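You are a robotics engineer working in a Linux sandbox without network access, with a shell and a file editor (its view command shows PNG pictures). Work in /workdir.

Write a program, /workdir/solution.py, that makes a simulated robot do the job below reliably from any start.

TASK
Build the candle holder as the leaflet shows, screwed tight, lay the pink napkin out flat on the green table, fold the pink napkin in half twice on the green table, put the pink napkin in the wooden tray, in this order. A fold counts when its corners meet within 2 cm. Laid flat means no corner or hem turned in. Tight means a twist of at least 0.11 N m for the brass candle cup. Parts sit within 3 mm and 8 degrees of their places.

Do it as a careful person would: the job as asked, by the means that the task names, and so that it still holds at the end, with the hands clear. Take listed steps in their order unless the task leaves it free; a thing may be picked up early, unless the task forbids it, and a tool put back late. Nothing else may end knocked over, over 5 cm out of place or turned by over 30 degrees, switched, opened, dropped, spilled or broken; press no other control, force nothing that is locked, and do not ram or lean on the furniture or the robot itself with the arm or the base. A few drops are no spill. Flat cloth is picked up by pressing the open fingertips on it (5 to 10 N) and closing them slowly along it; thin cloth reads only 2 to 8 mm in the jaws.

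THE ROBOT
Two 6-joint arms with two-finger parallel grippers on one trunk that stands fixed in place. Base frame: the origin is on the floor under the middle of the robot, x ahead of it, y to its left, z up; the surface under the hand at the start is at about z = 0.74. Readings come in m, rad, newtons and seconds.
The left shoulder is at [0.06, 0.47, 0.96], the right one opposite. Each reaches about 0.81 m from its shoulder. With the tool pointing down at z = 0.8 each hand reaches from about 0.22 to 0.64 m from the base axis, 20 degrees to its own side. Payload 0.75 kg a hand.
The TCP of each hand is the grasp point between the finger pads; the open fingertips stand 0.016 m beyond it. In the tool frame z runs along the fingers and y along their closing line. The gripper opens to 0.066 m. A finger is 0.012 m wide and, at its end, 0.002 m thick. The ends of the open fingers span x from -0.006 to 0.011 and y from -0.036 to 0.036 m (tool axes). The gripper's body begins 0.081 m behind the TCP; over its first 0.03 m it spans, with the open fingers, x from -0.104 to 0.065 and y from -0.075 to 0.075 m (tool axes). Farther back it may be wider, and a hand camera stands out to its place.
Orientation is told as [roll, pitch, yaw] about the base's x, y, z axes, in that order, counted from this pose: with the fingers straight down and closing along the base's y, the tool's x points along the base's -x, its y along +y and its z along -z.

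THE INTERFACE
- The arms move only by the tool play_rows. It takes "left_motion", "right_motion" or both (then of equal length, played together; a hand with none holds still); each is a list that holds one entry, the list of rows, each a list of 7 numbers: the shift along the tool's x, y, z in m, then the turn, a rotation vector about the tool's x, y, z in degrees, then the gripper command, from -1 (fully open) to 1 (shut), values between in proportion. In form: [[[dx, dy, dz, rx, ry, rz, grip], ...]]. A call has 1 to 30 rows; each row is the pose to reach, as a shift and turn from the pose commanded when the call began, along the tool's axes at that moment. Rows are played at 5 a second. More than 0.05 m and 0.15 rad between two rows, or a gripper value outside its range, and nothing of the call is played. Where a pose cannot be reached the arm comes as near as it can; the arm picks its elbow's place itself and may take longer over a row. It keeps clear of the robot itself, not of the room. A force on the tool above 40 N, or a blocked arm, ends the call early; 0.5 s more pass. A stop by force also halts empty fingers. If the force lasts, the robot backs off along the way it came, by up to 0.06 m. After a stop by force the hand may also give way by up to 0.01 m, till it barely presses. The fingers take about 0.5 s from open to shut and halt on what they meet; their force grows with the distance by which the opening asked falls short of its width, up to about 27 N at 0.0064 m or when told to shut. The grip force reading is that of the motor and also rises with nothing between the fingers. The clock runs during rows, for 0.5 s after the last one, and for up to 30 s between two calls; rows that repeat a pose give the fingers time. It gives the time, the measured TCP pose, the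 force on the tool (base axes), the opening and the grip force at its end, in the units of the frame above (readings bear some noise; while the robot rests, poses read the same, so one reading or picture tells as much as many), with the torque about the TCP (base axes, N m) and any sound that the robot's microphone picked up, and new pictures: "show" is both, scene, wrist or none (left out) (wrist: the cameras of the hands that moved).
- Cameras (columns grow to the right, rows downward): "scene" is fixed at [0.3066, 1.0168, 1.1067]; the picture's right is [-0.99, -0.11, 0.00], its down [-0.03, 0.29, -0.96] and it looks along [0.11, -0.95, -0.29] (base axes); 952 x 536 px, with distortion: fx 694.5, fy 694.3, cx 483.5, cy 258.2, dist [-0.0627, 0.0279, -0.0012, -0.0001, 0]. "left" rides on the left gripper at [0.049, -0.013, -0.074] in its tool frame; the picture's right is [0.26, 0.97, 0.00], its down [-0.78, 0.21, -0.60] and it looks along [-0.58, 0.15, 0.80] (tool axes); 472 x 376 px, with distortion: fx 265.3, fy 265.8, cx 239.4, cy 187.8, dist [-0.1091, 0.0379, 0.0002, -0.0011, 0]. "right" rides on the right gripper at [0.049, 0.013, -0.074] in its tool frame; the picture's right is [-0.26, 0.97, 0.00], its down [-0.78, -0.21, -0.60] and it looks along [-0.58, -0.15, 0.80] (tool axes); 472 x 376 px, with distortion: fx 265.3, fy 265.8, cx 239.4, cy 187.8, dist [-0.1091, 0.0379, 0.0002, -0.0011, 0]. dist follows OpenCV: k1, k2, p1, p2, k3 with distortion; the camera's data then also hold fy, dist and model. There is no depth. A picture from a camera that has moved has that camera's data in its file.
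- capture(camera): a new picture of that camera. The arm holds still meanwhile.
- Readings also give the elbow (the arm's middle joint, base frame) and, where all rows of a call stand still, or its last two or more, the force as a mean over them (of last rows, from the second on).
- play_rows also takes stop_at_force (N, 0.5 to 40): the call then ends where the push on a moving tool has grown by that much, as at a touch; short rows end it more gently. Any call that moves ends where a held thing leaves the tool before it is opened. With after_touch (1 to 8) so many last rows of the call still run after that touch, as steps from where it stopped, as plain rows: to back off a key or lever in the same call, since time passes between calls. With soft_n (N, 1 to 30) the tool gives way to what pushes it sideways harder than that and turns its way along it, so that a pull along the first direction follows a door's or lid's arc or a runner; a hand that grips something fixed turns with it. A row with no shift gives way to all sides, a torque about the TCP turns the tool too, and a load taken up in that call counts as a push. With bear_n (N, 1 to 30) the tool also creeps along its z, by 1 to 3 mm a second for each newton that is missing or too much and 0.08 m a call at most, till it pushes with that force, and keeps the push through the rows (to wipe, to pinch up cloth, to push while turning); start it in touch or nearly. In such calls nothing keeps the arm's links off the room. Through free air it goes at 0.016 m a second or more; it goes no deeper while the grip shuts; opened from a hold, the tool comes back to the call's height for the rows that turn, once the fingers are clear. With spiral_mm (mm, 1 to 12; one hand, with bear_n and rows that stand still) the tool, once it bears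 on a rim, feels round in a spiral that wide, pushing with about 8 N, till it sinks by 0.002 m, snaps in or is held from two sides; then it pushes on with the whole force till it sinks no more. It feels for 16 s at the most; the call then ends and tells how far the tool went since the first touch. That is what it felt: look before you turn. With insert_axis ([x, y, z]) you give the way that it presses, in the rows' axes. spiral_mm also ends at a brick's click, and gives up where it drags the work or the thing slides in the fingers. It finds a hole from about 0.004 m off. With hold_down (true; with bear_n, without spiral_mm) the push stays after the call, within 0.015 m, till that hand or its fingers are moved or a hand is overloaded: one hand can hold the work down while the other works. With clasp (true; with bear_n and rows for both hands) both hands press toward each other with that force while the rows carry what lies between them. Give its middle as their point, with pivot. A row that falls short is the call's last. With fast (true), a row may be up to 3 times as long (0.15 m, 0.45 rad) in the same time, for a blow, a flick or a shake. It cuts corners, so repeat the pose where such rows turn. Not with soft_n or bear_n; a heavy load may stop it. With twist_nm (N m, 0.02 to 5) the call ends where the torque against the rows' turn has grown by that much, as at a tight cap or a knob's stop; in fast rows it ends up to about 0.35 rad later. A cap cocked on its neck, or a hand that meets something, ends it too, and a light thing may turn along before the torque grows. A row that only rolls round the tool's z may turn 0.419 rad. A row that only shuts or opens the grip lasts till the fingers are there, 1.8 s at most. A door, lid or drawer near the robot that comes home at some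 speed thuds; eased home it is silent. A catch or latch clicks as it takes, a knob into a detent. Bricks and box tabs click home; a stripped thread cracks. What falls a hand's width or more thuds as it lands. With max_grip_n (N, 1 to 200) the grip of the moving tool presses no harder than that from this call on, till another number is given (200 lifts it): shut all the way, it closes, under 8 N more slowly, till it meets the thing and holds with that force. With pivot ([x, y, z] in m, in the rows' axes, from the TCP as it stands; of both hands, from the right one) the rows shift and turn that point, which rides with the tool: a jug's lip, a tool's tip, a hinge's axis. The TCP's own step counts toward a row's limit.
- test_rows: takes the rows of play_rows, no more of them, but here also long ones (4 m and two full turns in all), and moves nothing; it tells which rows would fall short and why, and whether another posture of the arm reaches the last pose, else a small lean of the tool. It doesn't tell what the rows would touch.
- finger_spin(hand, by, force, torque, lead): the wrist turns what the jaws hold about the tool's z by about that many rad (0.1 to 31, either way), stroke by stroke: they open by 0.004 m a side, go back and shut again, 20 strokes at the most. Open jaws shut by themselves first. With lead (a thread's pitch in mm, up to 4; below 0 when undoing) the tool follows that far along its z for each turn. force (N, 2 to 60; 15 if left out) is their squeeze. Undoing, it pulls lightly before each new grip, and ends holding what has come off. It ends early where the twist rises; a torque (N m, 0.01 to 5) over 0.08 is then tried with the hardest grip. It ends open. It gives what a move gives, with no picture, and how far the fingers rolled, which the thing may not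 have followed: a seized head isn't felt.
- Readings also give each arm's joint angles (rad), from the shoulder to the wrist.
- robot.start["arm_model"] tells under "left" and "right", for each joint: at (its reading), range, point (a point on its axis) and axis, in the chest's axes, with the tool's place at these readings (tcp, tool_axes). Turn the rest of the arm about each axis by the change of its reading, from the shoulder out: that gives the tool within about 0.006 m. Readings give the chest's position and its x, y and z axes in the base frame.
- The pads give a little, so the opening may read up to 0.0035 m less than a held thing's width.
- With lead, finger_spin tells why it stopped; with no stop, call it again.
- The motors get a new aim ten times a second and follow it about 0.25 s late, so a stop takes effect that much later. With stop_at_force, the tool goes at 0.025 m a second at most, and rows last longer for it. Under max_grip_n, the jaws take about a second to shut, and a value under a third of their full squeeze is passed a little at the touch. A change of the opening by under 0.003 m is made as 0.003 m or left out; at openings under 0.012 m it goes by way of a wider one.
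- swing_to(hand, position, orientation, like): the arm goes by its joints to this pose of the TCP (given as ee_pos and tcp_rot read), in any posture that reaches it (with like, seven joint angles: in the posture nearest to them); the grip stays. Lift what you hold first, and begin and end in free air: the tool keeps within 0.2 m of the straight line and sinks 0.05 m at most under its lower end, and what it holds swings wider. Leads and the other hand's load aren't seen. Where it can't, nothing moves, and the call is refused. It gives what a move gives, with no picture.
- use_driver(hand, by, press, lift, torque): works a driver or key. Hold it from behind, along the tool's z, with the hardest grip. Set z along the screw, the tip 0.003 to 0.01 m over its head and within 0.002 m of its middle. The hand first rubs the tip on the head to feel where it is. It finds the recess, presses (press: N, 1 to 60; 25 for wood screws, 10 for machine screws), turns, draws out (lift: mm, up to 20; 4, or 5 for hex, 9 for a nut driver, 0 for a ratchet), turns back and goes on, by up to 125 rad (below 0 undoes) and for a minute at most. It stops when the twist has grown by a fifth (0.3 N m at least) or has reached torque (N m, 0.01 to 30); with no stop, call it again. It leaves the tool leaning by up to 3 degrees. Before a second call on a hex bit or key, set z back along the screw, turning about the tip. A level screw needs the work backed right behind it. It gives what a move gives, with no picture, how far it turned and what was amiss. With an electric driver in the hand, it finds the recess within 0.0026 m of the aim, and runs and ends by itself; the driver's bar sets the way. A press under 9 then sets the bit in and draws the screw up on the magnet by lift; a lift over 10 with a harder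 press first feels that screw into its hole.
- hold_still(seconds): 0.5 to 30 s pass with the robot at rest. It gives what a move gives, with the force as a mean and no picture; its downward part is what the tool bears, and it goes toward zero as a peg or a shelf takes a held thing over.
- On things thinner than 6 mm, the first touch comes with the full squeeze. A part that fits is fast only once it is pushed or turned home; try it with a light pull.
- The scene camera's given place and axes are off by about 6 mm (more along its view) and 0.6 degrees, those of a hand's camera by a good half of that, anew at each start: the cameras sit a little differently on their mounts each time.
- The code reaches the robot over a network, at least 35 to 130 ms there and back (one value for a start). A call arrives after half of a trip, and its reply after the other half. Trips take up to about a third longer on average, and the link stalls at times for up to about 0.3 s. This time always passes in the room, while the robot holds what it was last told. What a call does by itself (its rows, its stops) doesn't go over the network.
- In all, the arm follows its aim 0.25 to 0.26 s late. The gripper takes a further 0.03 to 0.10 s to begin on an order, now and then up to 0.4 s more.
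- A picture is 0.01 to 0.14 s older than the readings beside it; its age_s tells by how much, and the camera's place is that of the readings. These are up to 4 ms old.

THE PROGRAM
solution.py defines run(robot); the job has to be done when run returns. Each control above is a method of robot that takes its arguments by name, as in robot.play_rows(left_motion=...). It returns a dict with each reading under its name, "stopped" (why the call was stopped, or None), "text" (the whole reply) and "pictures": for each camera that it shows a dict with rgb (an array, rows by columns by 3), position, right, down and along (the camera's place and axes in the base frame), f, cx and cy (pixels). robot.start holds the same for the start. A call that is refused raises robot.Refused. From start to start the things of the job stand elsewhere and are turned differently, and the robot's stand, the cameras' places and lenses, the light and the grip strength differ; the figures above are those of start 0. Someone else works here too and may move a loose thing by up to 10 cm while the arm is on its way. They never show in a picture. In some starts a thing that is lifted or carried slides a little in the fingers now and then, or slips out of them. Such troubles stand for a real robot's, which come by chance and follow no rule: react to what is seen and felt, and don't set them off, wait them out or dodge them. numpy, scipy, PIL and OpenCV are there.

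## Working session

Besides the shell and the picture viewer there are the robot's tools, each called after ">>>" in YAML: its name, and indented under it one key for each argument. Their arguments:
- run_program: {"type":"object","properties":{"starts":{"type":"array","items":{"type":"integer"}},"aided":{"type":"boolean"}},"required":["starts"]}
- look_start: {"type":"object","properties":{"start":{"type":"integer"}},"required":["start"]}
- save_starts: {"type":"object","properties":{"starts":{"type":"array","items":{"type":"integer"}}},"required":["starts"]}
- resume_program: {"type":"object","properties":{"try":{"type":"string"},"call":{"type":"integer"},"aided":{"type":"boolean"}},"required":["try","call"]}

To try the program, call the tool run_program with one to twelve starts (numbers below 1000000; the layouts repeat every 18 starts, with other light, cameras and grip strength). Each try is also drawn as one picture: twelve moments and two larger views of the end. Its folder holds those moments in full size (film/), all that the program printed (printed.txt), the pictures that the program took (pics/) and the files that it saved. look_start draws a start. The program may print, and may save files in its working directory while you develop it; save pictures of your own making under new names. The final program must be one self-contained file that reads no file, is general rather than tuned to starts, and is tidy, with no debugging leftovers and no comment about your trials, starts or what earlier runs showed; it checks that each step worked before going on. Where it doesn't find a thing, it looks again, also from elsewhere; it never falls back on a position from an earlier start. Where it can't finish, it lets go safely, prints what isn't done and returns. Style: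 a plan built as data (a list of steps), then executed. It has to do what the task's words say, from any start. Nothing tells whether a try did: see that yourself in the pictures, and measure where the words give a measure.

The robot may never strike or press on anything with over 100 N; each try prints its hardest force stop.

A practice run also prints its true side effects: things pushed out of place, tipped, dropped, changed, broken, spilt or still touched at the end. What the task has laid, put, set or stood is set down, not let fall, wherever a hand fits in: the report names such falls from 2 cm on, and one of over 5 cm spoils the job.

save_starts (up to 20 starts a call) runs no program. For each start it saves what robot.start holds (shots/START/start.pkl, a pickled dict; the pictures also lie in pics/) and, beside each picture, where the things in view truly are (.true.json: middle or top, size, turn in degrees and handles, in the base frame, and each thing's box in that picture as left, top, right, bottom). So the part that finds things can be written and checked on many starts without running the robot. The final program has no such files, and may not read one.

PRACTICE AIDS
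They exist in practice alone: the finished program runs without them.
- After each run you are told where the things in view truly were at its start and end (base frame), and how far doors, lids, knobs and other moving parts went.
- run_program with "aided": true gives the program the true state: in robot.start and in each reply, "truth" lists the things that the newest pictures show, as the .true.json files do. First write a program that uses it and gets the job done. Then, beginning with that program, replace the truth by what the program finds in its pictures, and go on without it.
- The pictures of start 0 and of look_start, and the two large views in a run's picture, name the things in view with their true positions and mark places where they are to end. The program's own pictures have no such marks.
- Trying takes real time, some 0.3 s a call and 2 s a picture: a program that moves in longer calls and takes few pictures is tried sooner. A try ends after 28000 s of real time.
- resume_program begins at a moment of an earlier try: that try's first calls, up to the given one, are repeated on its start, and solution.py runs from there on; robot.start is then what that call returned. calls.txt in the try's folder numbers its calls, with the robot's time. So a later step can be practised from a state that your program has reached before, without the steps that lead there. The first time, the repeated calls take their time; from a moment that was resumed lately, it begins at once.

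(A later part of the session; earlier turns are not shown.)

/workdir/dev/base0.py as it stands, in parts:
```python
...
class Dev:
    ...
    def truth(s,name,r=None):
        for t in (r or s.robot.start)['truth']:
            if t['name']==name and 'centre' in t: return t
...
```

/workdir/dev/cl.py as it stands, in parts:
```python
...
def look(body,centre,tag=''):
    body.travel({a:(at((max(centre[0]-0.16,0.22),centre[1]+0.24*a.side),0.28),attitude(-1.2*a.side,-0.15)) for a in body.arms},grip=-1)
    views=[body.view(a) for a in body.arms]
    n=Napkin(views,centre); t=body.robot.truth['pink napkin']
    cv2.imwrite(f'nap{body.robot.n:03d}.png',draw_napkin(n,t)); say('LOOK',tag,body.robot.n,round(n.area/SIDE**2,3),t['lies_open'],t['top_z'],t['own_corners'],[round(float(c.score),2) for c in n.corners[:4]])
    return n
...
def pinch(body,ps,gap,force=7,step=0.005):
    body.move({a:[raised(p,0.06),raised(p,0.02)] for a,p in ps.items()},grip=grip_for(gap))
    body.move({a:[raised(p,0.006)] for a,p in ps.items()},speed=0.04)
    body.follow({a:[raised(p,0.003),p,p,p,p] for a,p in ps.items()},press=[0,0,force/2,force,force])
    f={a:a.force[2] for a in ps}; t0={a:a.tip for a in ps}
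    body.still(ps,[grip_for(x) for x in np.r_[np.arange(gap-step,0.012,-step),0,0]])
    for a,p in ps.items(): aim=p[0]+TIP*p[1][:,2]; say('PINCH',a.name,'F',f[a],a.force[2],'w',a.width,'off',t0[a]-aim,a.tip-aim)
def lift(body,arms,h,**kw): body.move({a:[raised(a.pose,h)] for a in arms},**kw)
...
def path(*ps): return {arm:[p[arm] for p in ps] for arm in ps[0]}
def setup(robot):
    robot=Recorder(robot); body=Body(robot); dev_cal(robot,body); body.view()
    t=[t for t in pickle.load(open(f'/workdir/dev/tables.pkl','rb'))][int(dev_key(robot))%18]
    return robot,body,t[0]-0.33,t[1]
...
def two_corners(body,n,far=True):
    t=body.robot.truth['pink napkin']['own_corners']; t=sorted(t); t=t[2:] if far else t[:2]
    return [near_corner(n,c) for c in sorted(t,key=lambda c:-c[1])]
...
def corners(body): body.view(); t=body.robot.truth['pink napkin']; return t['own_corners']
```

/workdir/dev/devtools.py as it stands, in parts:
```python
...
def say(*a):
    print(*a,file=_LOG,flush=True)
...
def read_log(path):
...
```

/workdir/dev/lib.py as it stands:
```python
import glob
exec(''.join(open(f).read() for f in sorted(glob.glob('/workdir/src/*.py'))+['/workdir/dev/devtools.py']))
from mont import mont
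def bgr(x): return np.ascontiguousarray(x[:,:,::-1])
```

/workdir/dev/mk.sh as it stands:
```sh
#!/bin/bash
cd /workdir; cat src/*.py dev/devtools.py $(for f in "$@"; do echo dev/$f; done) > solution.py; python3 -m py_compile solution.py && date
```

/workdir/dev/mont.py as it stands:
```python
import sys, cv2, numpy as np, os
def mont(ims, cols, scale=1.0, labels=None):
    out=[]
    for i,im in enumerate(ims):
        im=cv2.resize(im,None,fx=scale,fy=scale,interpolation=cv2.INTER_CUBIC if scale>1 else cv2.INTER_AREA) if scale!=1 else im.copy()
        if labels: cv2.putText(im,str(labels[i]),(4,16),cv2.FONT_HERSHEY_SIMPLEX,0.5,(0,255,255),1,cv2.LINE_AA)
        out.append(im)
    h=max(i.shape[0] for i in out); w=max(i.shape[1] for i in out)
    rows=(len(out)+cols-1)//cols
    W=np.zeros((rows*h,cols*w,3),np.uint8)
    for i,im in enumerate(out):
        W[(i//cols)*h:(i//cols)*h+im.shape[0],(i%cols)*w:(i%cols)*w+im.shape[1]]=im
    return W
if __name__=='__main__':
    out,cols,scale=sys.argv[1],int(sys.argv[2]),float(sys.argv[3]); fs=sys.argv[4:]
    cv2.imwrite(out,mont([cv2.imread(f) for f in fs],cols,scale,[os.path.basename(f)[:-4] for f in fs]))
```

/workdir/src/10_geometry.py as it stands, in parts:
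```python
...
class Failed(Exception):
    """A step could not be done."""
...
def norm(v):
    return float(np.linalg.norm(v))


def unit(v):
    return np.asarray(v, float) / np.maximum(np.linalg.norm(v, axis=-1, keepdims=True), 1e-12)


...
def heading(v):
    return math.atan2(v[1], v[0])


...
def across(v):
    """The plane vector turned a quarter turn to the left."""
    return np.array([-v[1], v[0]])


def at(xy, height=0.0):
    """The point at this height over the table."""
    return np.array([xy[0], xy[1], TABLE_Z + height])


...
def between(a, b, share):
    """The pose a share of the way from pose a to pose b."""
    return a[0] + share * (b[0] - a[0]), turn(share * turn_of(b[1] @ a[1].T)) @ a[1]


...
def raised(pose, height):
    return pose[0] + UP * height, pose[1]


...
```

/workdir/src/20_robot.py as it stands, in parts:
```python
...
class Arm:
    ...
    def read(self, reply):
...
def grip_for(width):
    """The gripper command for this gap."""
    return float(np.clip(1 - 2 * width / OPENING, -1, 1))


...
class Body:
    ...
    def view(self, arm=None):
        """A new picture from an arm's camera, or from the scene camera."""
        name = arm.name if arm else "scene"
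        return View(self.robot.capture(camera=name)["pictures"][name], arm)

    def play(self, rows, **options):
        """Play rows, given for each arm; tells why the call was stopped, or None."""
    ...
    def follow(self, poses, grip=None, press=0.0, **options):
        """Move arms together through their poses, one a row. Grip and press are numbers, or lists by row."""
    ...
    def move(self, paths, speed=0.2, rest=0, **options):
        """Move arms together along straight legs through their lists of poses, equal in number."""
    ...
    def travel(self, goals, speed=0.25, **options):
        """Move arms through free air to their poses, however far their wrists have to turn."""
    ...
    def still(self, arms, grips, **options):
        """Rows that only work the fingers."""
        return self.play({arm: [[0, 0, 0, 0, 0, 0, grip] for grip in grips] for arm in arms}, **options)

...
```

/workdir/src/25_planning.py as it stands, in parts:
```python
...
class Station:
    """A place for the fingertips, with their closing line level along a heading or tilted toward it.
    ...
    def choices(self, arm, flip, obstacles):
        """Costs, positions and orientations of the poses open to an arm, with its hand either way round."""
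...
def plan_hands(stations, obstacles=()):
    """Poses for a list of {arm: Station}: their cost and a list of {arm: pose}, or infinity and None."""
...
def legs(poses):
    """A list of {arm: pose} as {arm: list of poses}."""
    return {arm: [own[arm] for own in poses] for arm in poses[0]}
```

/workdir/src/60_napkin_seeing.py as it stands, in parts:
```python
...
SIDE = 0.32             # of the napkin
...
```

>>> resume_program:
  try: "007_start11"
  call: 25
  aided: true

```text
start 11: the program crashed; ended at 111 s after 33 calls; force stops 0; side effects: none; picture: runs/012_start11/film.png
truly, at the start (base frame, m): birch foot middle [0.439, 0.361, 0.769], turned 174.0 degrees; teal leaf collar middle [0.303, 0.368, 0.746], turned 88.0 degrees; red berry ring middle [0.379, 0.206, 0.746], turned 72.0 degrees; brass drip dish middle [0.559, 0.246, 0.745], turned 171.0 degrees; short red candle middle [0.303, 0.463, 0.777], turned 33.0 degrees; brass candle cup middle [0.573, 0.148, 0.755], turned 120.0 degrees; pink napkin middle [0.395, 0.024, 0.756], its own corners [[0.436, 0.031, 0.741], [0.473, -0.026, 0.748], [0.392, -0.087, 0.741], [0.309, 0.135, 0.741]], 31% lying open; green table top [0.555, 0.0, 0.74], turned -90.0 degrees; wooden tray top [0.422, -0.355, 0.745], turned -86.0 degrees; wooden tray middle [0.422, -0.355, 0.754], turned -86.0 degrees
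truly, at the end (base frame, m): birch foot middle [0.439, 0.361, 0.769], turned 174.0 degrees; teal leaf collar middle [0.303, 0.368, 0.746], turned 88.0 degrees; red berry ring middle [0.379, 0.206, 0.746], turned 72.0 degrees; brass drip dish middle [0.559, 0.246, 0.745], turned 171.0 degrees; short red candle middle [0.303, 0.463, 0.777], turned 33.0 degrees; brass candle cup middle [0.573, 0.148, 0.755], turned 120.0 degrees; pink napkin middle [0.59, -0.055, 0.743], its own corners [[0.669, 0.104, 0.741], [0.656, -0.209, 0.741], [0.495, -0.218, 0.741], [0.555, 0.064, 0.741]], 49% lying open; green table top [0.555, 0.0, 0.74], turned -90.0 degrees; wooden tray top [0.422, -0.355, 0.745], turned -86.0 degrees; wooden tray middle [0.422, -0.355, 0.754], turned -86.0 degrees; twine roll middle [0.385, -0.6, 0.759], turned -90.0 degrees
Traceback (most recent call last):
  File "solution.py", line 1131, in run
    drag(body,{L:drag_pose(L,fl-way*0.013-s*0.02,gl,-1.0),R:drag_pose(R,fr-way*0.013+s*0.02,gr,1.0)},{L:gl,R:gr},force=3)
                 ~~~~~~~~~^^^^^^^^^^^^^^^^^^^^^^^^^^^^^^^
  File "solution.py", line 1096, in drag_pose
    return tips(at(xy,0.001),arm.reaching(at(far+[0.01,0]),attitude(yaw))[1])
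                             ~~~~~~~~~~~~~~~~~~~~~~~~~~~~~~~~~~~~~~~~~~~~^^^
TypeError: 'NoneType' object is not subscriptable
```

```bash
cd /workdir; cut -c1-230 runs/012_start11/dev.txt; python3 dev/mont.py v/a.png 2 0.8 runs/012_start11/nap*.png
```

```text
  [1] capture scene
  [2] t=54.6 rt=16 play_rows  l:9 [0.5559, 0.1037, 1.0766] F[-1.9, 0.9, 0.2] Tz0.09 w0.0019 r:9 [0.5566, -0.1828, 1.0704] F[-14.9, -6.9, -6.0] Tz-0.09 w0.0027 
  [3] t=58.8 rt=37 play_rows  l:17 [0.2939, 0.0948, 0.7797] F[1.8, -1.1, 3.4] Tz-0.09 w0.0019 r:17 [0.299, -0.174, 0.7765] F[2.3, 0.9, 3.4] Tz0.2 w0.0027 
  [4] t=60.2 rt=44 play_rows  l:2 [0.2935, 0.0952, 0.7787] F[1.0, -0.9, 2.0] Tz-0.05 w0.0498 r:2 [0.297, -0.1739, 0.7761] F[-0.2, -1.2, 1.8] Tz-0.05 w0.0498 
  [5] t=61.3 rt=46 play_rows  l:2 [0.2926, 0.0971, 0.8519] F[-1.2, 1.2, -5.1] Tz0.03 w0.0498 r:2 [0.2962, -0.1748, 0.8501] F[0.5, -0.6, -3.9] Tz0.02 w0.0498 
  [6] t=62.9 rt=48 play_rows  l:5 [0.2622, 0.2004, 1.0206] F[-0.6, 1.1, -5.2] Tz-0.15 w0.0657 r:5 [0.26, -0.2742, 1.0206] F[-0.2, 0.2, -4.8] Tz0.1 w0.0657 
  [7] capture left
  [8] capture right
LOOK pass1 8 0.696 0.71 0.768 [[0.536, 0.079, 0.741], [0.466, -0.232, 0.741], [0.28, -0.192, 0.741], [0.312, 0.122, 0.741]] [0.89, 0.8, 0.42, 0.23]
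  [9] t=66.1 rt=54 play_rows  l:9 [0.4357, 0.076, 0.7861] F[-0.4, -0.7, 1.9] Tz0.08 w0.0448 r:9 [0.3718, -0.1919, 0.7799] F[1.3, 1.1, 3.2] Tz-0.06 w0.0445 
  [10] t=67.3 rt=57 play_rows  l:3 [0.4331, 0.079, 0.7597] F[-9.8, 11.1, 2.1] Tz0.07 w0.0448 r:3 [0.3716, -0.1918, 0.7614] F[-0.7, -0.2, 2.8] Tz-0.04 w0.0445 
  [11] t=69.0 rt=62 play_rows  l:5 [0.4324, 0.0739, 0.7561] F[-6.1, 6.4, 12.1] Tz0.1 w0.0448 r:5 [0.3717, -0.1914, 0.7569] F[-5.1, -3.0, 15.0] Tz-0.01 w0.0445 
  [12] t=77.4 rt=103 play_rows  l:8 [0.4331, 0.0726, 0.7564] F[-0.6, 1.3, 11.8] Tz-0.01 w0.0053 r:8 [0.3746, -0.1909, 0.7568] F[-0.2, 1.0, 15.5] Tz-0.02 w0.0034 
PINCH left F 12.1 11.77 w 0.0053 off [-0.0005  0.0003 -0.002 ] [ 0.0003 -0.001  -0.0018]
PINCH right F 15.0 15.16 w 0.0034 off [-0.     -0.0002  0.001 ] [0.003  0.0003 0.0009]
  [13] t=78.6 rt=109 play_rows  l:3 [0.4306, 0.076, 0.7966] F[2.3, -0.9, -5.0] Tz-0.02 w0.0019 r:3 [0.3731, -0.1921, 0.8037] F[0.9, -0.1, -4.2] Tz-0.01 w0.0019 
  [14] t=82.5 rt=125 play_rows  l:16 [0.2675, 0.097, 0.994] F[6.0, -10.6, 1.7] Tz-0.13 w0.0019 r:16 [0.2667, -0.1758, 0.9904] F[5.8, 7.2, 0.4] Tz0.09 w0.0019 
  [15] capture scene
W 0.0019 0.0019 [[0.281, 0.128, 0.9], [0.304, -0.185, 0.907], [0.278, -0.208, 0.784], [0.277, 0.114, 0.765]]
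  [16] t=85.9 rt=143 play_rows  l:12 [0.4438, 0.0967, 0.8598] F[-10.9, 10.7, -0.7] Tz-0.02 w0.0019 r:12 [0.4465, -0.1774, 0.8567] F[-7.9, -5.1, 0.3] Tz-0.19 w0.0019 
  [17] capture scene
W [[0.459, 0.127, 0.766], [0.484, -0.189, 0.775], [0.299, -0.207, 0.741], [0.349, 0.104, 0.741]]
  [18] t=87.9 rt=155 play_rows  l:6 [0.3676, 0.0968, 0.7743] F[8.7, -9.6, -4.5] Tz-0.11 w0.0019 r:6 [0.3687, -0.1771, 0.7733] F[2.6, 0.6, 1.4] Tz0.09 w0.0019 
  [19] capture scene
W [[0.445, 0.125, 0.741], [0.44, -0.192, 0.741], [0.298, -0.208, 0.741], [0.35, 0.104, 0.741]]
  [20] t=89.4 rt=161 play_rows  l:2 [0.3668, 0.0963, 0.7745] F[7.7, -7.7, -5.2] Tz-0.02 w0.0327 r:2 [0.3669, -0.178, 0.7729] F[0.9, -2.0, 1.4] Tz0.05 w0.0331 
  [21] t=90.5 rt=163 play_rows  l:2 [0.3671, 0.0986, 0.8525] F[-0.5, 1.1, -4.6] Tz0.02 w0.0327 r:2 [0.3678, -0.1771, 0.8507] F[0.6, -0.8, -5.3] Tz0.02 w0.0331 
  [22] t=92.7 rt=165 play_rows  l:6 [0.2651, 0.1994, 1.0245] F[5.5, -7.1, 2.2] Tz-0.1 w0.0657 r:6 [0.26, -0.2746, 1.0208] F[3.2, 1.5, -1.1] Tz0.05 w0.0657 
  [23] capture left
  [24] capture right
LOOK pass2 24 0.446 0.46 0.763 [[0.445, 0.125, 0.741], [0.446, -0.191, 0.741], [0.298, -0.208, 0.741], [0.35, 0.104, 0.741]] [0.77, 0.7, 0.07, 0.01]
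  [25] t=96.2 rt=170 play_rows  l:9 [0.4059, 0.0872, 0.7794] F[-4.5, 5.1, 5.9] Tz0.01 w0.0 r:9 [0.4167, -0.166, 0.778] F[-3.3, -2.3, 2.5] Tz-0.01 w0.0 
  [26] t=97.4 rt=174 play_rows  l:3 [0.4057, 0.087, 0.7645] F[-3.9, 4.2, 6.1] Tz0.03 w0.0 r:3 [0.4196, -0.1671, 0.7617] F[-5.3, -3.9, 3.3] Tz-0.07 w0.0 
  [27] t=98.8 rt=179 play_rows  l:4 [0.4059, 0.086, 0.7588] F[-4.6, 4.9, 9.6] Tz-0.03 w0.0 r:4 [0.4217, -0.1658, 0.7588] F[-0.1, 0.5, 12.0] Tz0.01 w0.0 
  [28] t=102.3 rt=189 play_rows  l:14 [0.5204, 0.0744, 0.7621] F[-10.0, 6.7, 7.6] Tz0.01 w0.0 r:14 [0.5207, -0.1729, 0.759] F[-8.6, -3.9, 8.8] Tz-0.1 w0.0 
  [29] t=106.0 rt=201 play_rows  l:14 [0.6372, 0.0702, 0.7621] F[-16.4, 9.1, 7.8] Tz0.11 w0.0 r:14 [0.6225, -0.186, 0.7588] F[-14.4, -4.7, 8.8] Tz-0.06 w0.0 
DRAG left [-16.4   9.1   7.8] [ 0.2221 -0.0166 -0.0007] [ 0.2228 -0.0196]
DRAG right [-14.4  -4.7   8.8] [ 0.2012 -0.0187  0.0004] [ 0.2035 -0.0179]
  [30] t=107.5 rt=205 play_rows  l:4 [0.64, 0.0739, 0.815] F[4.0, -2.6, -5.4] Tz-0.05 w0.0 r:4 [0.6225, -0.1942, 0.8066] F[1.7, 2.3, -5.7] Tz-0.1 w0.0 
  [31] t=110.9 rt=207 play_rows  l:13 [0.2689, 0.2018, 1.0287] F[6.5, -7.9, 1.7] Tz-0.09 w0.0661 r:13 [0.2641, -0.278, 1.0244] F[6.2, 4.8, 1.5] Tz0.1 w0.0661 
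  [32] capture left
  [33] capture right
LOOK polish 33 0.478 0.49 0.758 [[0.669, 0.104, 0.741], [0.656, -0.209, 0.741], [0.495, -0.218, 0.741], [0.555, 0.064, 0.741]] [0.81, 0.74, 0.43, 0.04]
```

View /workdir/runs/012_start11/film.png

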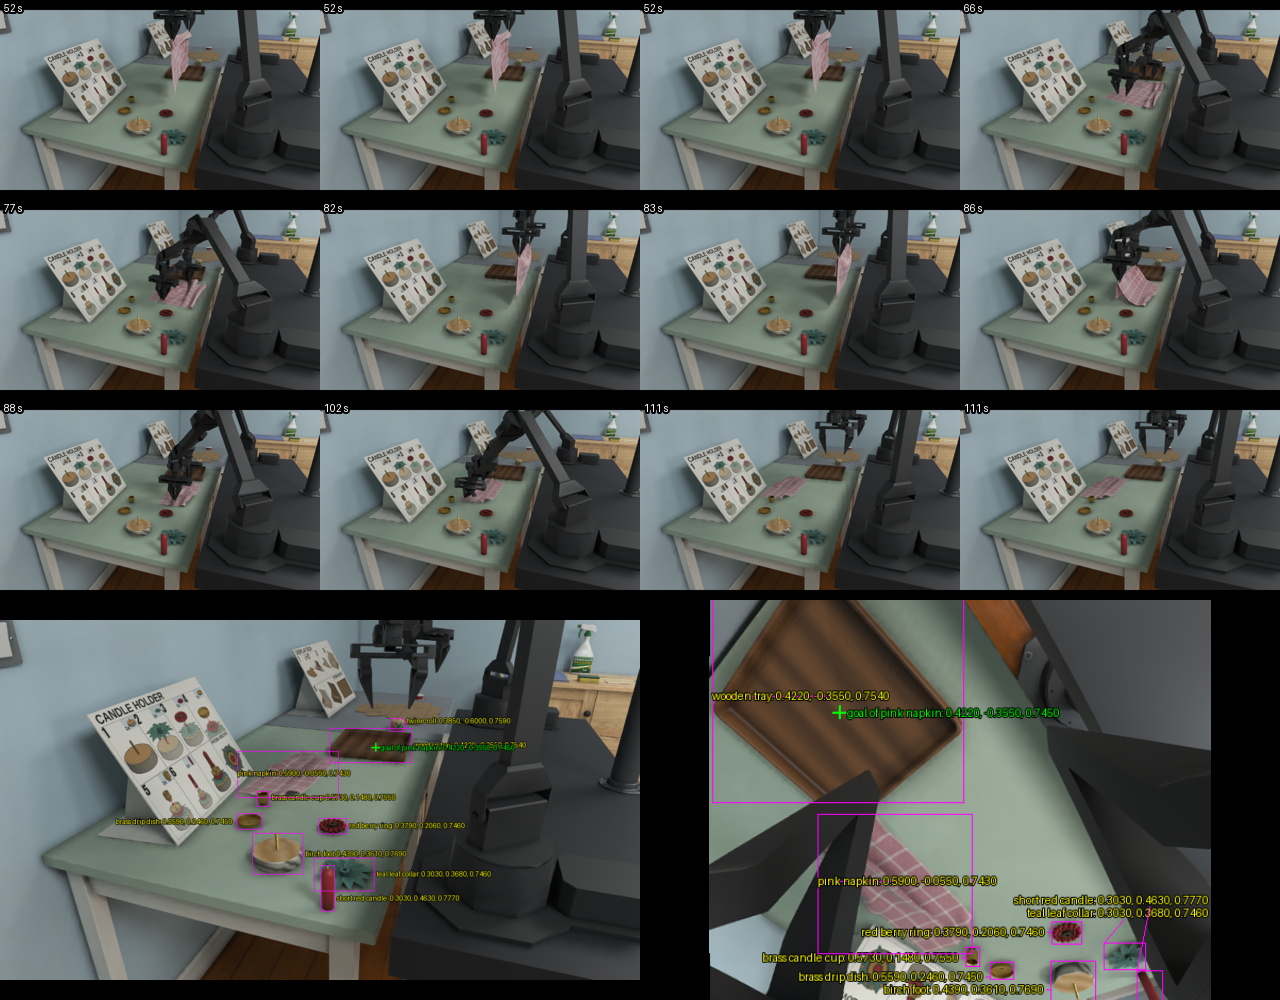

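View /workdir/v/a.png

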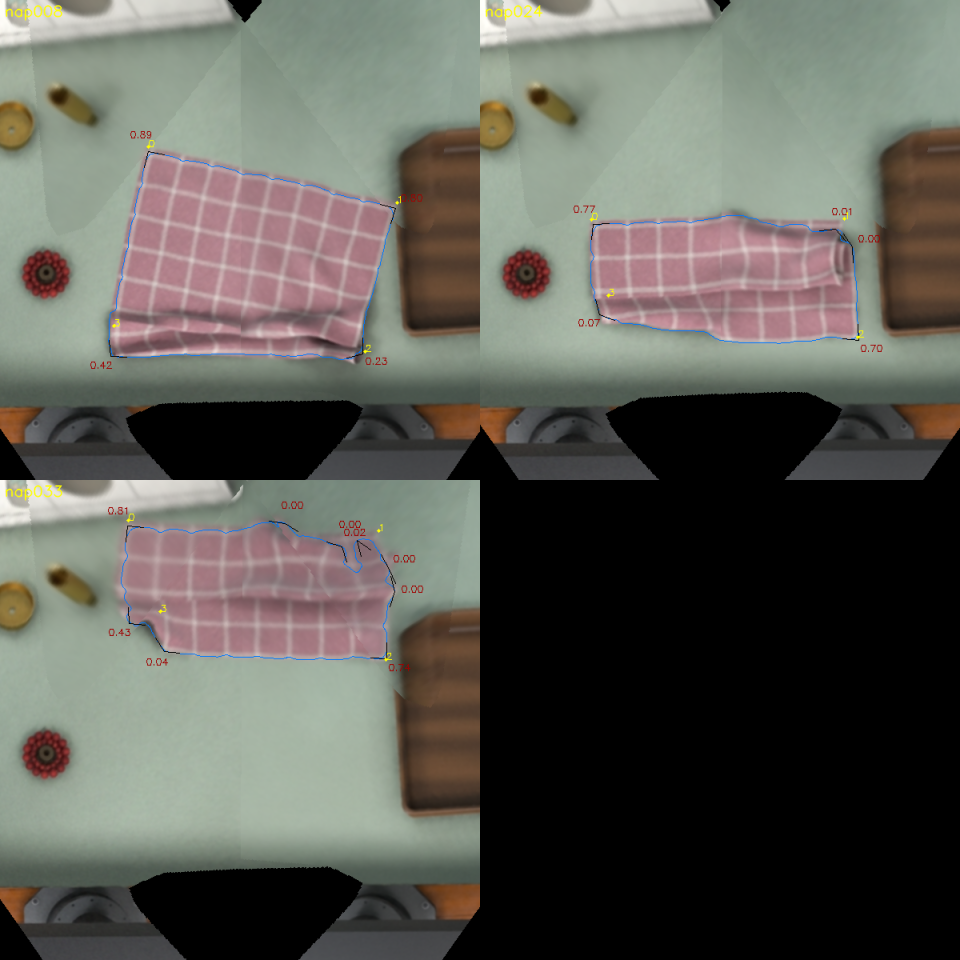

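```bash
cd /workdir; cat dev/x4.py dev/x3.py; grep -h -E '^(LOOK|W )' runs/00[89]_start11/dev.txt runs/01[01]_start11/dev.txt | cut -c1-200; grep -E 'LOOK|STRETCH' runs/007_start11/dev.txt | cut -c1-200
```

```text
def run(robot):
    robot,body,front,y0=setup(robot); L,R=body.arms; y0-=0.03
    def both(x,h,sep,lean=0.0): return {a:a.reaching(at((x,y0+a.side*sep/2),h),tilt(attitude(-a.side*math.pi/2),lean)) for a in body.arms}
    sep=0.28; xe=0.345
    body.move(path(both(0.45,0.31,sep),both(xe+0.27,0.31,sep)),speed=0.15,rest=2,grip=1)
    body.move(path(*[both(xe+0.27-0.28*s,0.29-0.25*s,sep,-0.35*s) for s in (0.1,0.25,0.5,0.75,1)],both(xe,0.006,sep,-0.35)),speed=0.15); body.view(L); body.view(R)
    spread(body,both(xe,0.001,sep),(-1,0),0.06)
    centre=np.array([0.43,y0]); n=look(body,centre,'pass1')
    for k in range(2):
        if n.area/SIDE**2>0.975: break
        nl,nr,fl,fr=quad(n); way=unit(nl+nr-fl-fr); ax=unit(nl-nr)
        drag(body,{L:flat_pose(L,nl-way*0.012-ax*0.02,-math.pi/2),R:flat_pose(R,nr-way*0.012+ax*0.02,math.pi/2)},{L:way*0.04,R:way*0.04}) if min(nl[0],nr[0])>0.29 else drag(body,{L:drag_pose(L,fl+way*0.015-ax*0.02,-way*0.05,-0.7),R:drag_pose(R,fr+way*0.015+ax*0.02,-way*0.05,0.7)},{L:-way*0.05,R:-way*0.05})
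        n=look(body,centre,'polish')
    nl,nr,fl,fr=quad(n); ax=unit(nl+fl-nr-fr)
    ps={L:flat_pose(L,(nl+fl)/2-ax*0.016,heading(-ax)),R:flat_pose(R,(nr+fr)/2+ax*0.016,heading(ax))}
    pinch(body,ps,0.045); say('W',robot.truth['pink napkin']['own_corners']); body.view(); say('W',robot.truth['pink napkin']['own_corners'])
    sep=norm(L.tip-R.tip); x=(L.tip[0]+R.tip[0])/2
    body.move(path(both(x,0.17,sep),both(0.50,0.16,sep,0.2)),speed=0.1,grip=1,rest=2); body.view(); say('W',L.width,R.width,robot.truth['pink napkin']['own_corners'])
    body.move(path(both(0.46,0.13,sep,0.3),both(0.34,0.015,sep,0.6)),speed=0.12); body.view(L)
    body.still(body.arms,[0.4,0]); body.move({a:[(a.pos+[-0.01,0,0.06],a.rot)] for a in body.arms},speed=0.1)
    n=look(body,centre,'fold1'); body.view()
    nl,nr,fl,fr=quad(n); ax=unit(nl+fl-nr-fr); c=(nl+nr+fl+fr)/4
    body.go(L,park_pose(L))
    pinch(body,{R:flat_pose(R,c,heading(ax)-math.pi/2)},0.045); body.view(); say('W',robot.truth['pink napkin']['own_corners'])
    def one(y,h,lean=0): return R.reaching(at((c[0],c[1]+y),h),tilt(attitude(0),lean,(-1,0,0)))
    body.go(R,one(0,0.17),one(0.06,0.16,0.2),speed=0.1,grip=1,rest=2); body.view(); say('W',R.width,robot.truth['pink napkin']['own_corners'])
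    body.go(R,one(0.02,0.13,0.3),one(-0.10,0.015,0.6),speed=0.12); body.view(R)
    body.still([R],[0.4,0]); body.go(R,(R.pos+[0,-0.02,0.06],R.rot),speed=0.1)
    n=look(body,centre,'fold2'); body.view()
import re
def run(robot):
    body=Body(robot); L,R=body.arms
    def rows(a,ps):
        p0,r0=a.chain(a.q+a.sag(a.q))[2:]
        return [[[*(r0.T@(p-p0)),*np.degrees(turn_of(r0.T@r)),-0.5] for p,r in ps]]
    def first(r):
        m=re.findall(r"[Rr]ows? (\d+)[^\n]*?(meet[^;\n]*)",r['text']); return (int(m[0][0]),m[0][1]) if m else None
    STAND=Box((-0.1,0,0.805),np.eye(3),(0.275,0.7,0.025)); k=0
    for yaw in (0,-45,-90,-135,90):
        for tl in (-0.3,0,0.4,0.8):
            for h in (0,0.03):
                rot=turn([0,-tl,0])@attitude(math.radians(yaw)); xs=np.arange(0.38,0.149,-0.008)[:29]
                ps=[(at((0.38,0.15),0.2),rot)]+[(at((x,0.15),h)-TIP*rot[:,2],rot) for x in xs]
                r=robot.test_rows(left_motion=rows(L,ps)); f=first(r)
                if k<2: say(r['text']); k+=1
                say('stand',yaw,tl,h,f and (round(xs[f[0]-2],3),round(hand_box(ps[f[0]-1]).gap(STAND),3),f[1][:30]) or r['text'][:100])
    for yl,yr,ll,lr in ((-90,90,0,0),(0,0,0,0),(90,-90,0,0),(90,90,0,0),(-90,90,0.3,0.3),(-90,90,0.6,0.6),(90,-90,-0.3,-0.3),(-45,45,0,0),(-45,45,0.4,0.4),(-90,90,0.7,0)):
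        seps=np.arange(0.30,0.04,-0.009)[:29]; P={}
        for a,y,l in ((L,yl,ll),(R,yr,lr)):
            rot=attitude(math.radians(y),l); P[a]=[(at((0.36,0.2*a.side),0.2),rot)]+[(at((0.36,s/2*a.side),0.02)-TIP*rot[:,2],rot) for s in seps]
        r=robot.test_rows(left_motion=rows(L,P[L]),right_motion=rows(R,P[R])); f=first(r)
        say('hands',yl,yr,ll,lr,f and (round(seps[f[0]-2],3),round(hand_box(P[L][f[0]-1]).gap(hand_box(P[R][f[0]-1])),3),f[1][:40]) or r['text'][:200])
LOOK pass1 10 0.69 0.61 0.784 [[0.316, 0.107, 0.741], [0.437, -0.176, 0.741], [0.524, -0.163, 0.742], [0.527, 0.153, 0.742]] [0.91, 0.38, 0.06, 0.06]
W 0.0019 0.0019
LOOK pass2 31 0.886 0.88 0.766 [[0.295, 0.141, 0.741], [0.305, -0.143, 0.74], [0.561, -0.209, 0.741], [0.585, 0.113, 0.741]] [0.84, 0.59, 0.1, 0.02]
LOOK polish 39 0.922 0.91 0.762 [[0.267, 0.142, 0.741], [0.274, -0.145, 0.741], [0.554, -0.193, 0.741], [0.56, 0.131, 0.741]] [0.82, 0.61, 0.27, 0.12]
LOOK pass1 8 0.719 0.71 0.772 [[0.483, 0.069, 0.741], [0.426, -0.236, 0.747], [0.228, -0.2, 0.741], [0.234, 0.11, 0.741]] [0.87, 0.45, 0.26, 0.19]
W 0.0019 0.0019 0.25246571975626525
LOOK pass2 31 0.196 0.81 0.758 [[0.316, 0.116, 0.742], [0.334, -0.18, 0.742], [0.561, -0.177, 0.741], [0.542, 0.145, 0.742]] [0.11, 0.07, 0.05, 0.01]
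LOOK pass1 12 0.772 0.78 0.756 [[0.494, 0.125, 0.744], [0.475, -0.196, 0.741], [0.245, -0.191, 0.743], [0.23, 0.13, 0.741]] [0.93, 0.9, 0.34, 0.05]
LOOK polish 20 0.771 0.77 0.756 [[0.54, 0.121, 0.743], [0.515, -0.193, 0.741], [0.285, -0.188, 0.742], [0.277, 0.137, 0.741]] [0.85, 0.83, 0.4, 0.04]
LOOK polish 28 0.765 0.76 0.756 [[0.587, 0.116, 0.743], [0.56, -0.19, 0.741], [0.329, -0.188, 0.742], [0.323, 0.137, 0.741]] [0.87, 0.67, 0.46, 0.04]
W [[0.56, 0.133, 0.743], [0.547, -0.191, 0.741], [0.338, -0.184, 0.742], [0.342, 0.14, 0.741]]
W [[0.56, 0.133, 0.743], [0.547, -0.191, 0.741], [0.338, -0.184, 0.742], [0.342, 0.14, 0.741]]
W 0.0019 0.0019 [[0.504, 0.137, 0.792], [0.519, -0.186, 0.786], [0.438, -0.189, 0.741], [0.446, 0.133, 0.741]]
LOOK fold1 42 0.396 0.41 0.753 [[0.454, 0.137, 0.746], [0.459, -0.185, 0.742], [0.395, -0.188, 0.741], [0.393, 0.129, 0.741]] [0.82, 0.8, 0.8, 0.45]
W [[0.459, 0.121, 0.744], [0.456, -0.17, 0.742], [0.392, -0.174, 0.741], [0.391, 0.128, 0.741]]
W 0.0015 [[0.427, 0.074, 0.755], [0.385, -0.053, 0.764], [0.338, -0.106, 0.741], [0.34, 0.056, 0.741]]
LOOK fold2 58 0.239 0.25 0.783 [[0.414, 0.024, 0.758], [0.388, -0.063, 0.743], [0.341, -0.116, 0.741], [0.35, 0.048, 0.741]] [0.85, 0.57, 0.38, 0.37]
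LOOK 0.296 0.31 0.796 [[0.436, 0.031, 0.741], [0.473, -0.026, 0.748], [0.392, -0.087, 0.741], [0.309, 0.135, 0.741]] [0.92, 0.44, 0.21, 0.01]
STRETCH 0.27 0.2645 [-8.5 10.3 -5.1] [-7.4 -7.2 -3.4] 0.0019 0.0027
STRETCH 0.285 0.2725 [ 10.1 -11.7   4. ] [7.6 8.3 3.8] 0.0019 0.0027
STRETCH 0.295 0.288 [  9.2 -11.9   4.8] [7.6 9.9 3.1] 0.0019 0.0027
LOOK 0.778 0.78 0.767 [[0.543, 0.089, 0.744], [0.455, -0.22, 0.741], [0.25, -0.178, 0.741], [0.231, 0.124, 0.747]] [0.92, 0.76, 0.3, 0.23]
STRETCH 0.27 0.2644 [-7.9  9.6 -6. ] [-6.3 -7.1 -3.8] 0.0019 0.0019
STRETCH 0.285 0.2743 [  8.5 -11.2   3.7] [8.1 8.7 2.2] 0.0019 0.0019
STRETCH 0.295 0.2906 [  9.7 -11.4   4.4] [9.  8.2 3.6] 0.0019 0.0019
LOOK 0.693 0.7 0.77 [[0.533, 0.065, 0.744], [0.425, -0.235, 0.741], [0.389, -0.131, 0.741], [0.238, 0.129, 0.748]] [0.91, 0.9, 0.22, 0.0]
```

```bash
cd /workdir; cat >> dev/cl.py <<'E'
def hem(body,n,far):
    a,b=two_corners(body,n,far); t=body.robot.truth['pink napkin']['own_corners']
    if not os.path.exists('.link'):
        x=0.54 if far else 0.27; return np.array([x,-0.035]),np.array([0,1.0]),0.32
    tt=sorted(t); tt=tt[2:] if far else tt[:2]; tt=[np.array(c[:2]) for c in sorted(tt,key=lambda c:-c[1])]
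    pa,pb=[c.xy if norm(c.xy-q)<0.012 else q for c,q in zip((a,b),tt)]
    return (pa+pb)/2,unit(pa-pb),norm(pa-pb)
def along(body,mid,s,span,h,slack=0.0):
    """both hands on a line along s, closing along it"""
    return {a:Station(at(mid+s*a.side*span/2,h),heading(s),0,slack) for a in body.arms}
def planned(st):
    cost,ps=plan_hands(st)
    if ps is None:
        for k,s in enumerate(st): say('!!! station',k,[(a.name,s[a].tip,[len(s[a].choices(a,f,())[0]) for f in (1,-1)]) for a in s])
        raise Failed('no plan')
    return ps
def approach(body,ps,wide=0.03):
    body.travel({a:(p[0]+[0,wide*a.side,0.09],p[1]) for a,p in ps.items()})
def stretch(body,tipsLR,pull,force=4):
    st=[{a:Station(at(tipsLR[a]+pull[a]*k,0.001),math.pi/2,0,0.3) for a in body.arms} for k in (0,1)]
    ps=planned(st); approach(body,ps[0])
    body.move({a:[raised(p,0.02)] for a,p in ps[0].items()},grip=1)
    body.move({a:[raised(p,0.006)] for a,p in ps[0].items()},speed=0.04)
    body.follow({a:[raised(p,0.003),p,p,p] for a,p in ps[0].items()},press=[0,0,force/2,force])
    t0={a:a.tip for a in body.arms}
    body.move(legs(ps[1:]),speed=0.05,press=force)
    for a in body.arms: say('DRAG',a.name,a.force,a.tip-t0[a],pull[a])
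    lift(body,body.arms,0.06,speed=0.1)
E
cat > dev/x6.py <<'E'
def pass_along(body,n,far,gap,y0,xn,inset=0.008):
    mid,s,w=hem(body,n,far); out=-across(s)*(1 if far else -1); Y=np.array([0,1.0]); X=np.array([1.0,0])*(1 if far else -1)
    span=w-2*inset-gap; held=SIDE-2*inset-2*gap-0.004; end=np.array([xn+SIDE-0.01 if far else xn+0.01,y0]); start=end-X*0.31
    A=lambda *a:along(body,*a)
    st=[A(mid-out*0.01,s,span,0.001),A(mid-out*0.02,s,held,0.06,0.45),A((mid+start)/2,Y,held,0.26,0.6),A(start,Y,held,0.325,0.6),A(start+X*0.06,Y,held,0.28,0.6),A(start+X*0.19,Y,held,0.14,0.6),A(end,Y,held,0.025,0.0),A(end,Y,held-0.03,0.001),A(end,Y,held+gap+0.02,0.001)]
    ps=planned(st); approach(body,ps[0]); pinch(body,ps[0],gap)
    body.move(legs(ps[1:2]),speed=0.1,grip=1); say('W',body.left.width,body.right.width)
    if min(a.width for a in body.arms)<0.0005:
        body.move(legs([{a:raised(p,0.01) for a,p in ps[0].items()}])); body.still(body.arms,[0,-1]); lift(body,body.arms,0.08); return
    body.move(legs(ps[2:4]),speed=0.15,rest=3); say('W hang',corners(body))
    body.move(legs(ps[4:7]),speed=0.15); body.view(body.left); say('W',corners(body))
    body.move(legs(ps[7:8]),speed=0.05); body.follow({a:[p,p] for a,p in ps[7].items()},press=[2,4]); body.view(body.left)
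    ws=np.linspace(0.014,0.05,6); t0={a:a.tip for a in body.arms}
    body.follow({a:[between(ps[7][a],ps[8][a],k/8) for k in range(1,9)] for a in body.arms},grip=[grip_for(x) for x in [*ws,0.05,0.05]],press=4); body.view(body.left)
    say('DRAG spread',[a.tip-t0[a] for a in body.arms])
    lift(body,body.arms,0.07,speed=0.1)
def widen(body,n,far):
    mid,s,w=hem(body,n,far); out=-across(s)*(1 if far else -1); L,R=body.arms
    if w>0.312 and os.path.exists('.link'): return False
    stretch(body,{a:mid-out*0.012+s*a.side*(w/2-0.012) for a in body.arms},{a:s*a.side*((SIDE-w)/2+0.015) for a in body.arms}); return True
def run(robot):
    robot,body,front,y0=setup(robot); L,R=body.arms; y0-=0.045; centre=np.array([0.42,y0])
    n=look(body,centre,'begin')
    pass_along(body,n,True,0.035,y0,0.265); n=look(body,centre,'far')
    if widen(body,n,False): n=look(body,centre,'widen')
    pass_along(body,n,False,0.025,y0,0.265); n=look(body,centre,'near')
    if widen(body,n,True): n=look(body,centre,'widen')
E
dev/mk.sh cl.py x6.py; python3 dev/fake.py 008_start11 38,39 | grep -E '!!!|Error|LOOK' | cut -c1-200; sed -n 30,36p runs/012_start11/calls.txt | cut -c1-100
```

```text
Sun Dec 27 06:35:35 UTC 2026
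LOOK begin 4 0.915 0.91 0.762 [[0.267, 0.142, 0.741], [0.274, -0.145, 0.741], [0.554, -0.193, 0.741], [0.56, 0.131, 0.741]] [0.78, 0.6, 0.29]
LOOK far 24 0.916 0.91 0.762 [[0.267, 0.142, 0.741], [0.274, -0.145, 0.741], [0.554, -0.193, 0.741], [0.56, 0.131, 0.741]] [0.79, 0.62, 0.3, 0.1]
LOOK widen 33 0.915 0.91 0.762 [[0.267, 0.142, 0.741], [0.274, -0.145, 0.741], [0.554, -0.193, 0.741], [0.56, 0.131, 0.741]] [0.8, 0.57, 0.3]
LOOK near 53 0.915 0.91 0.762 [[0.267, 0.142, 0.741], [0.274, -0.145, 0.741], [0.554, -0.193, 0.741], [0.56, 0.131, 0.741]] [0.79, 0.6, 0.29]
LOOK widen 62 0.915 0.91 0.762 [[0.267, 0.142, 0.741], [0.274, -0.145, 0.741], [0.554, -0.193, 0.741], [0.56, 0.131, 0.741]] [0.79, 0.61, 0.29]
30 61.3 s play_rows
31 62.9 s play_rows
32 63.0 s capture
33 63.1 s capture
34 66.1 s play_rows
35 67.3 s play_rows
36 69.0 s play_rows
```

>>> resume_program:
  try: "012_start11"
  call: 33
  aided: true

```text
start 11: the program ran to its end; ended at 117 s after 36 calls; force stops 0; side effects: none; picture: runs/013_start11/film.png
truly, at the start (base frame, m): birch foot middle [0.439, 0.361, 0.769], turned 174.0 degrees; teal leaf collar middle [0.303, 0.368, 0.746], turned 88.0 degrees; red berry ring middle [0.379, 0.206, 0.746], turned 72.0 degrees; brass drip dish middle [0.559, 0.246, 0.745], turned 171.0 degrees; short red candle middle [0.303, 0.463, 0.777], turned 33.0 degrees; brass candle cup middle [0.573, 0.148, 0.755], turned 120.0 degrees; pink napkin middle [0.395, 0.024, 0.756], its own corners [[0.436, 0.031, 0.741], [0.473, -0.026, 0.748], [0.392, -0.087, 0.741], [0.309, 0.135, 0.741]], 31% lying open; green table top [0.555, 0.0, 0.74], turned -90.0 degrees; wooden tray top [0.422, -0.355, 0.745], turned -86.0 degrees; wooden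 tray middle [0.422, -0.355, 0.754], turned -86.0 degrees
truly, at the end (base frame, m): birch foot middle [0.439, 0.361, 0.769], turned 174.0 degrees; teal leaf collar middle [0.303, 0.368, 0.746], turned 88.0 degrees; red berry ring middle [0.379, 0.206, 0.746], turned 72.0 degrees; brass drip dish middle [0.559, 0.246, 0.745], turned 171.0 degrees; short red candle middle [0.303, 0.463, 0.777], turned 33.0 degrees; brass candle cup middle [0.573, 0.148, 0.755], turned 120.0 degrees; pink napkin middle [0.446, -0.031, 0.743], its own corners [[0.569, 0.127, 0.741], [0.598, -0.187, 0.741], [0.354, -0.19, 0.741], [0.373, 0.125, 0.741]], 80% lying open; green table top [0.555, 0.0, 0.74], turned -90.0 degrees; wooden tray top [0.422, -0.355, 0.745], turned -86.0 degrees; wooden tray middle [0.422, -0.355, 0.754], turned -86.0 degrees; twine roll middle [0.385, -0.6, 0.759], turned -90.0 degrees
```

```bash
cd /workdir; R=$(ls runs | tail -1); grep -E '^(PINCH|W |LOOK|DRAG|!!)' runs/$R/dev.txt | cut -c1-200; grep -n 'capture left' runs/$R/dev.txt | tr '\n' ' '; python3 dev/mont.py v/a.png 3 0.7 runs/$R/nap*.png
```

```text
LOOK begin 4 0.696 0.71 0.768 [[0.536, 0.079, 0.741], [0.466, -0.232, 0.741], [0.28, -0.192, 0.741], [0.312, 0.122, 0.741]] [0.9, 0.89, 0.42, 0.26]
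PINCH left F 17.7 15.98 w 0.0152 off [ 0.0027  0.0008 -0.0011] [-0.0011 -0.0053 -0.0005]
PINCH right F 13.8 13.24 w 0.0152 off [-0.0011  0.0035  0.0011] [0.0001 0.0038 0.0014]
W 0.0015 0.0015
W hang [[0.251, 0.103, 1.055], [0.27, -0.178, 1.06], [0.243, -0.182, 0.794], [0.24, 0.133, 0.815]]
W [[0.593, 0.075, 0.792], [0.592, -0.171, 0.775], [0.353, -0.191, 0.741], [0.385, 0.122, 0.741]]
DRAG spread [array([-0.0231,  0.0197, -0.0038]), array([-0.0178, -0.0185, -0.0015])]
LOOK far 24 0.787 0.79 0.761 [[0.568, 0.127, 0.741], [0.598, -0.187, 0.741], [0.355, -0.191, 0.741], [0.378, 0.125, 0.741]] [0.51, 0.43, 0.38, 0.31]
PINCH left F 20.0 20.24 w 0.0072 off [ 0.0039 -0.0008 -0.0017] [ 0.0034 -0.0003 -0.0018]
PINCH right F 18.3 17.84 w 0.0053 off [0.0005 0.0015 0.0009] [0.0013 0.0011 0.001 ]
W 0.0 0.0
LOOK near 36 0.799 0.8 0.758 [[0.569, 0.127, 0.741], [0.598, -0.187, 0.741], [0.354, -0.19, 0.741], [0.373, 0.125, 0.741]] [0.58, 0.46, 0.38, 0.22]
3:  [3] capture left 19:  [14] capture left 24:  [18] capture left 26:  [20] capture left 30:  [23] capture left 46:  [35] capture left 
```

View /workdir/v/a.png

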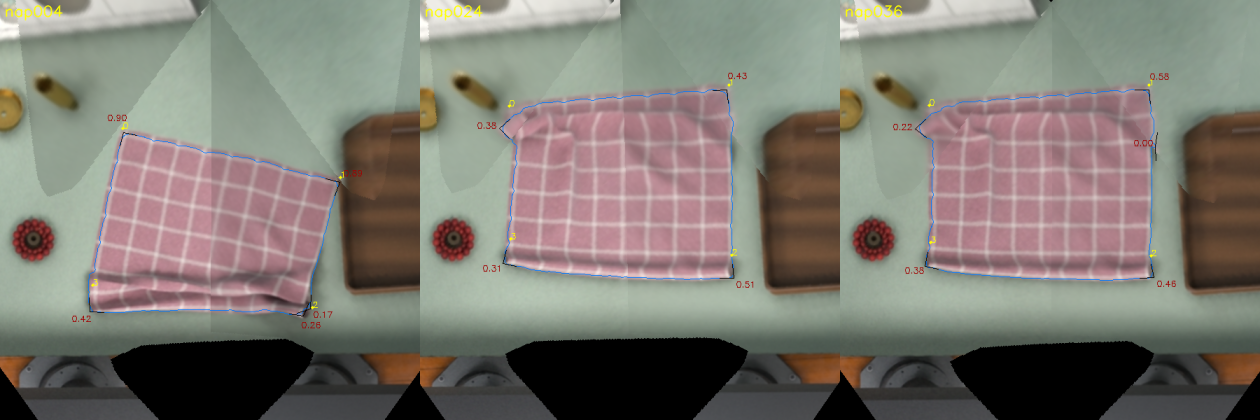

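```bash
cd /workdir; grep -n -E 'capture (scene)' runs/013_start11/dev.txt | tr '\n' ' '; python3 - <<'E'
import sys; sys.path.insert(0,'/workdir/dev')
from lib import *
L=read_log('/workdir/runs/013_start11'); ims=[]
for n in range(5,21):
    for c,p in (L[n][2].get('pictures') or {}).items():
        im=bgr(p['rgb'])
        if c=='scene': im=cv2.resize(im[20:396-60,300:700],(472,376),interpolation=cv2.INTER_CUBIC)
        ims.append(im)
cv2.imwrite('/workdir/v/a.png',mont(ims,3,1.0))
E
```

```text
1:  [1] capture scene 16:  [12] capture scene 20:  [15] capture scene 
```

View /workdir/v/a.png

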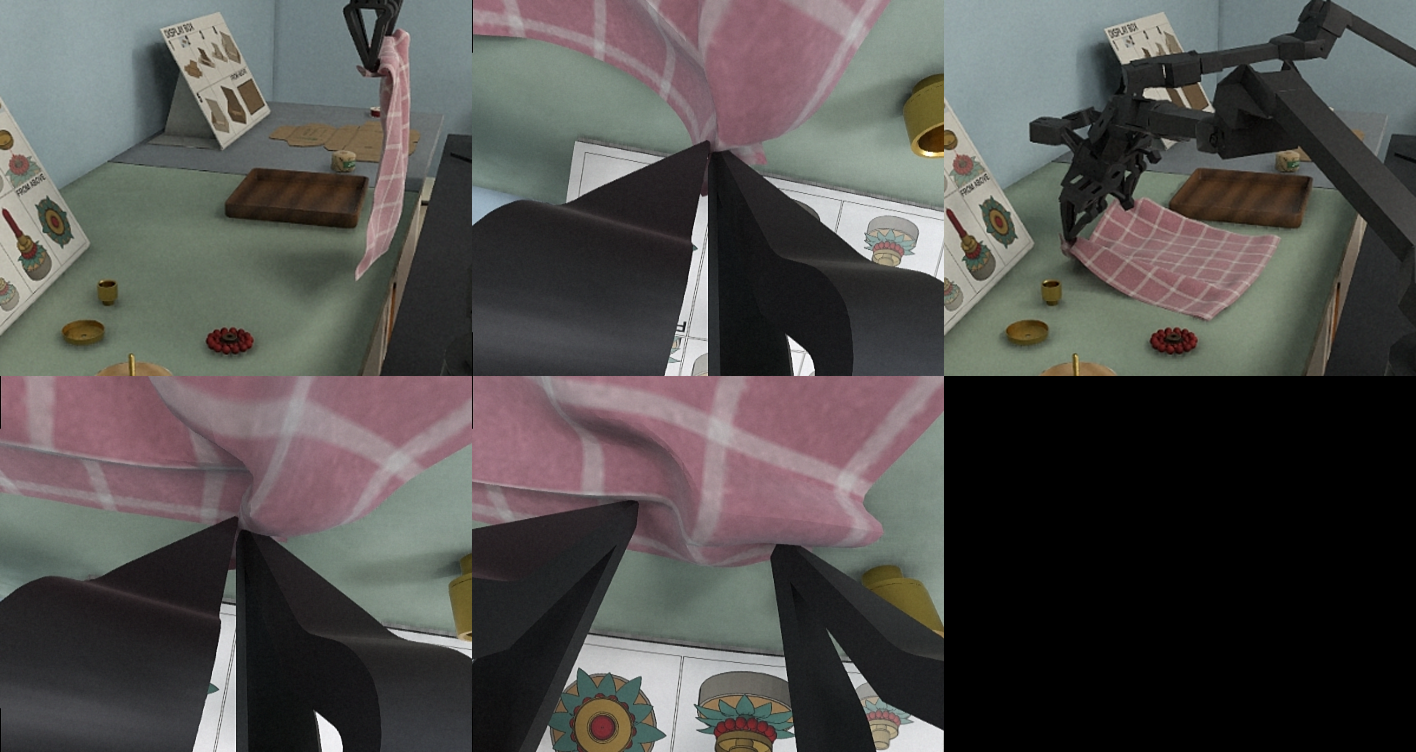

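```bash
cd /workdir; python3 - <<'E'
s=open('dev/x6.py').read()
s=s.replace("A((mid+start)/2,Y,held,0.26,0.6),A(start,Y,held,0.325,0.6)","A(np.array([0.39,y0]),Y,held,0.335,0.6),A(start,Y,held,0.325,0.6)")
s=s.replace("""    body.move(legs(ps[2:4]),speed=0.15,rest=3); say('W hang',corners(body))
""","""    body.move(legs(ps[2:3]),speed=0.15,rest=3); say('W hang',corners(body))
    for amp in (0.04,0.08):
        sw=[-1,0,1,0,-1,0,1,0,-1,0,1,0,0,0,0,0]
        body.play({a:[[*(a.commanded.T@[amp*k,0,0]),0,0,0,1] for k in sw] for a in body.arms},fast=True); say('W shaken',amp,body.left.width,body.right.width,corners(body))
        t=body.robot.truth['pink napkin']['own_corners']
        if sorted(c[2] for c in t)[1]<0.785: break
    body.move(legs(ps[3:4]),speed=0.15,rest=2)
""")
i=s.index("def run(robot)")
s=s[:i]+'''def diagonal(body,n,k):
    t=[np.array(c[:2]) for c in sorted(body.robot.truth['pink napkin']['own_corners'])]
    near,far=sorted(t[:2],key=lambda c:-c[1]),sorted(t[2:],key=lambda c:-c[1]); L,R=body.arms
    a,b=(near[0],far[1]) if k==0 else (far[0],near[1]); d=unit(a-b); m=(SIDE*2**0.5-norm(a-b))/2+0.02
    stretch(body,{L:a-d*0.016,R:b+d*0.016},{L:d*m,R:-d*m})
def run(robot):
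    robot,body,front,y0=setup(robot); L,R=body.arms; y0-=0.045; centre=np.array([0.42,y0])
    n=look(body,centre,'begin')
    pass_along(body,n,True,0.035,y0,0.275); n=look(body,centre,'far')
    for k in (0,1): diagonal(body,n,k); n=look(body,centre,'diag')
'''
open('dev/x6.py','w').write(s)
E
dev/mk.sh cl.py x6.py; python3 dev/fake.py 008_start11 38,39 | grep -E '!!!|Error' | cut -c1-200 | sort | uniq -c
```

```text
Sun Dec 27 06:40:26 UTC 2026
```

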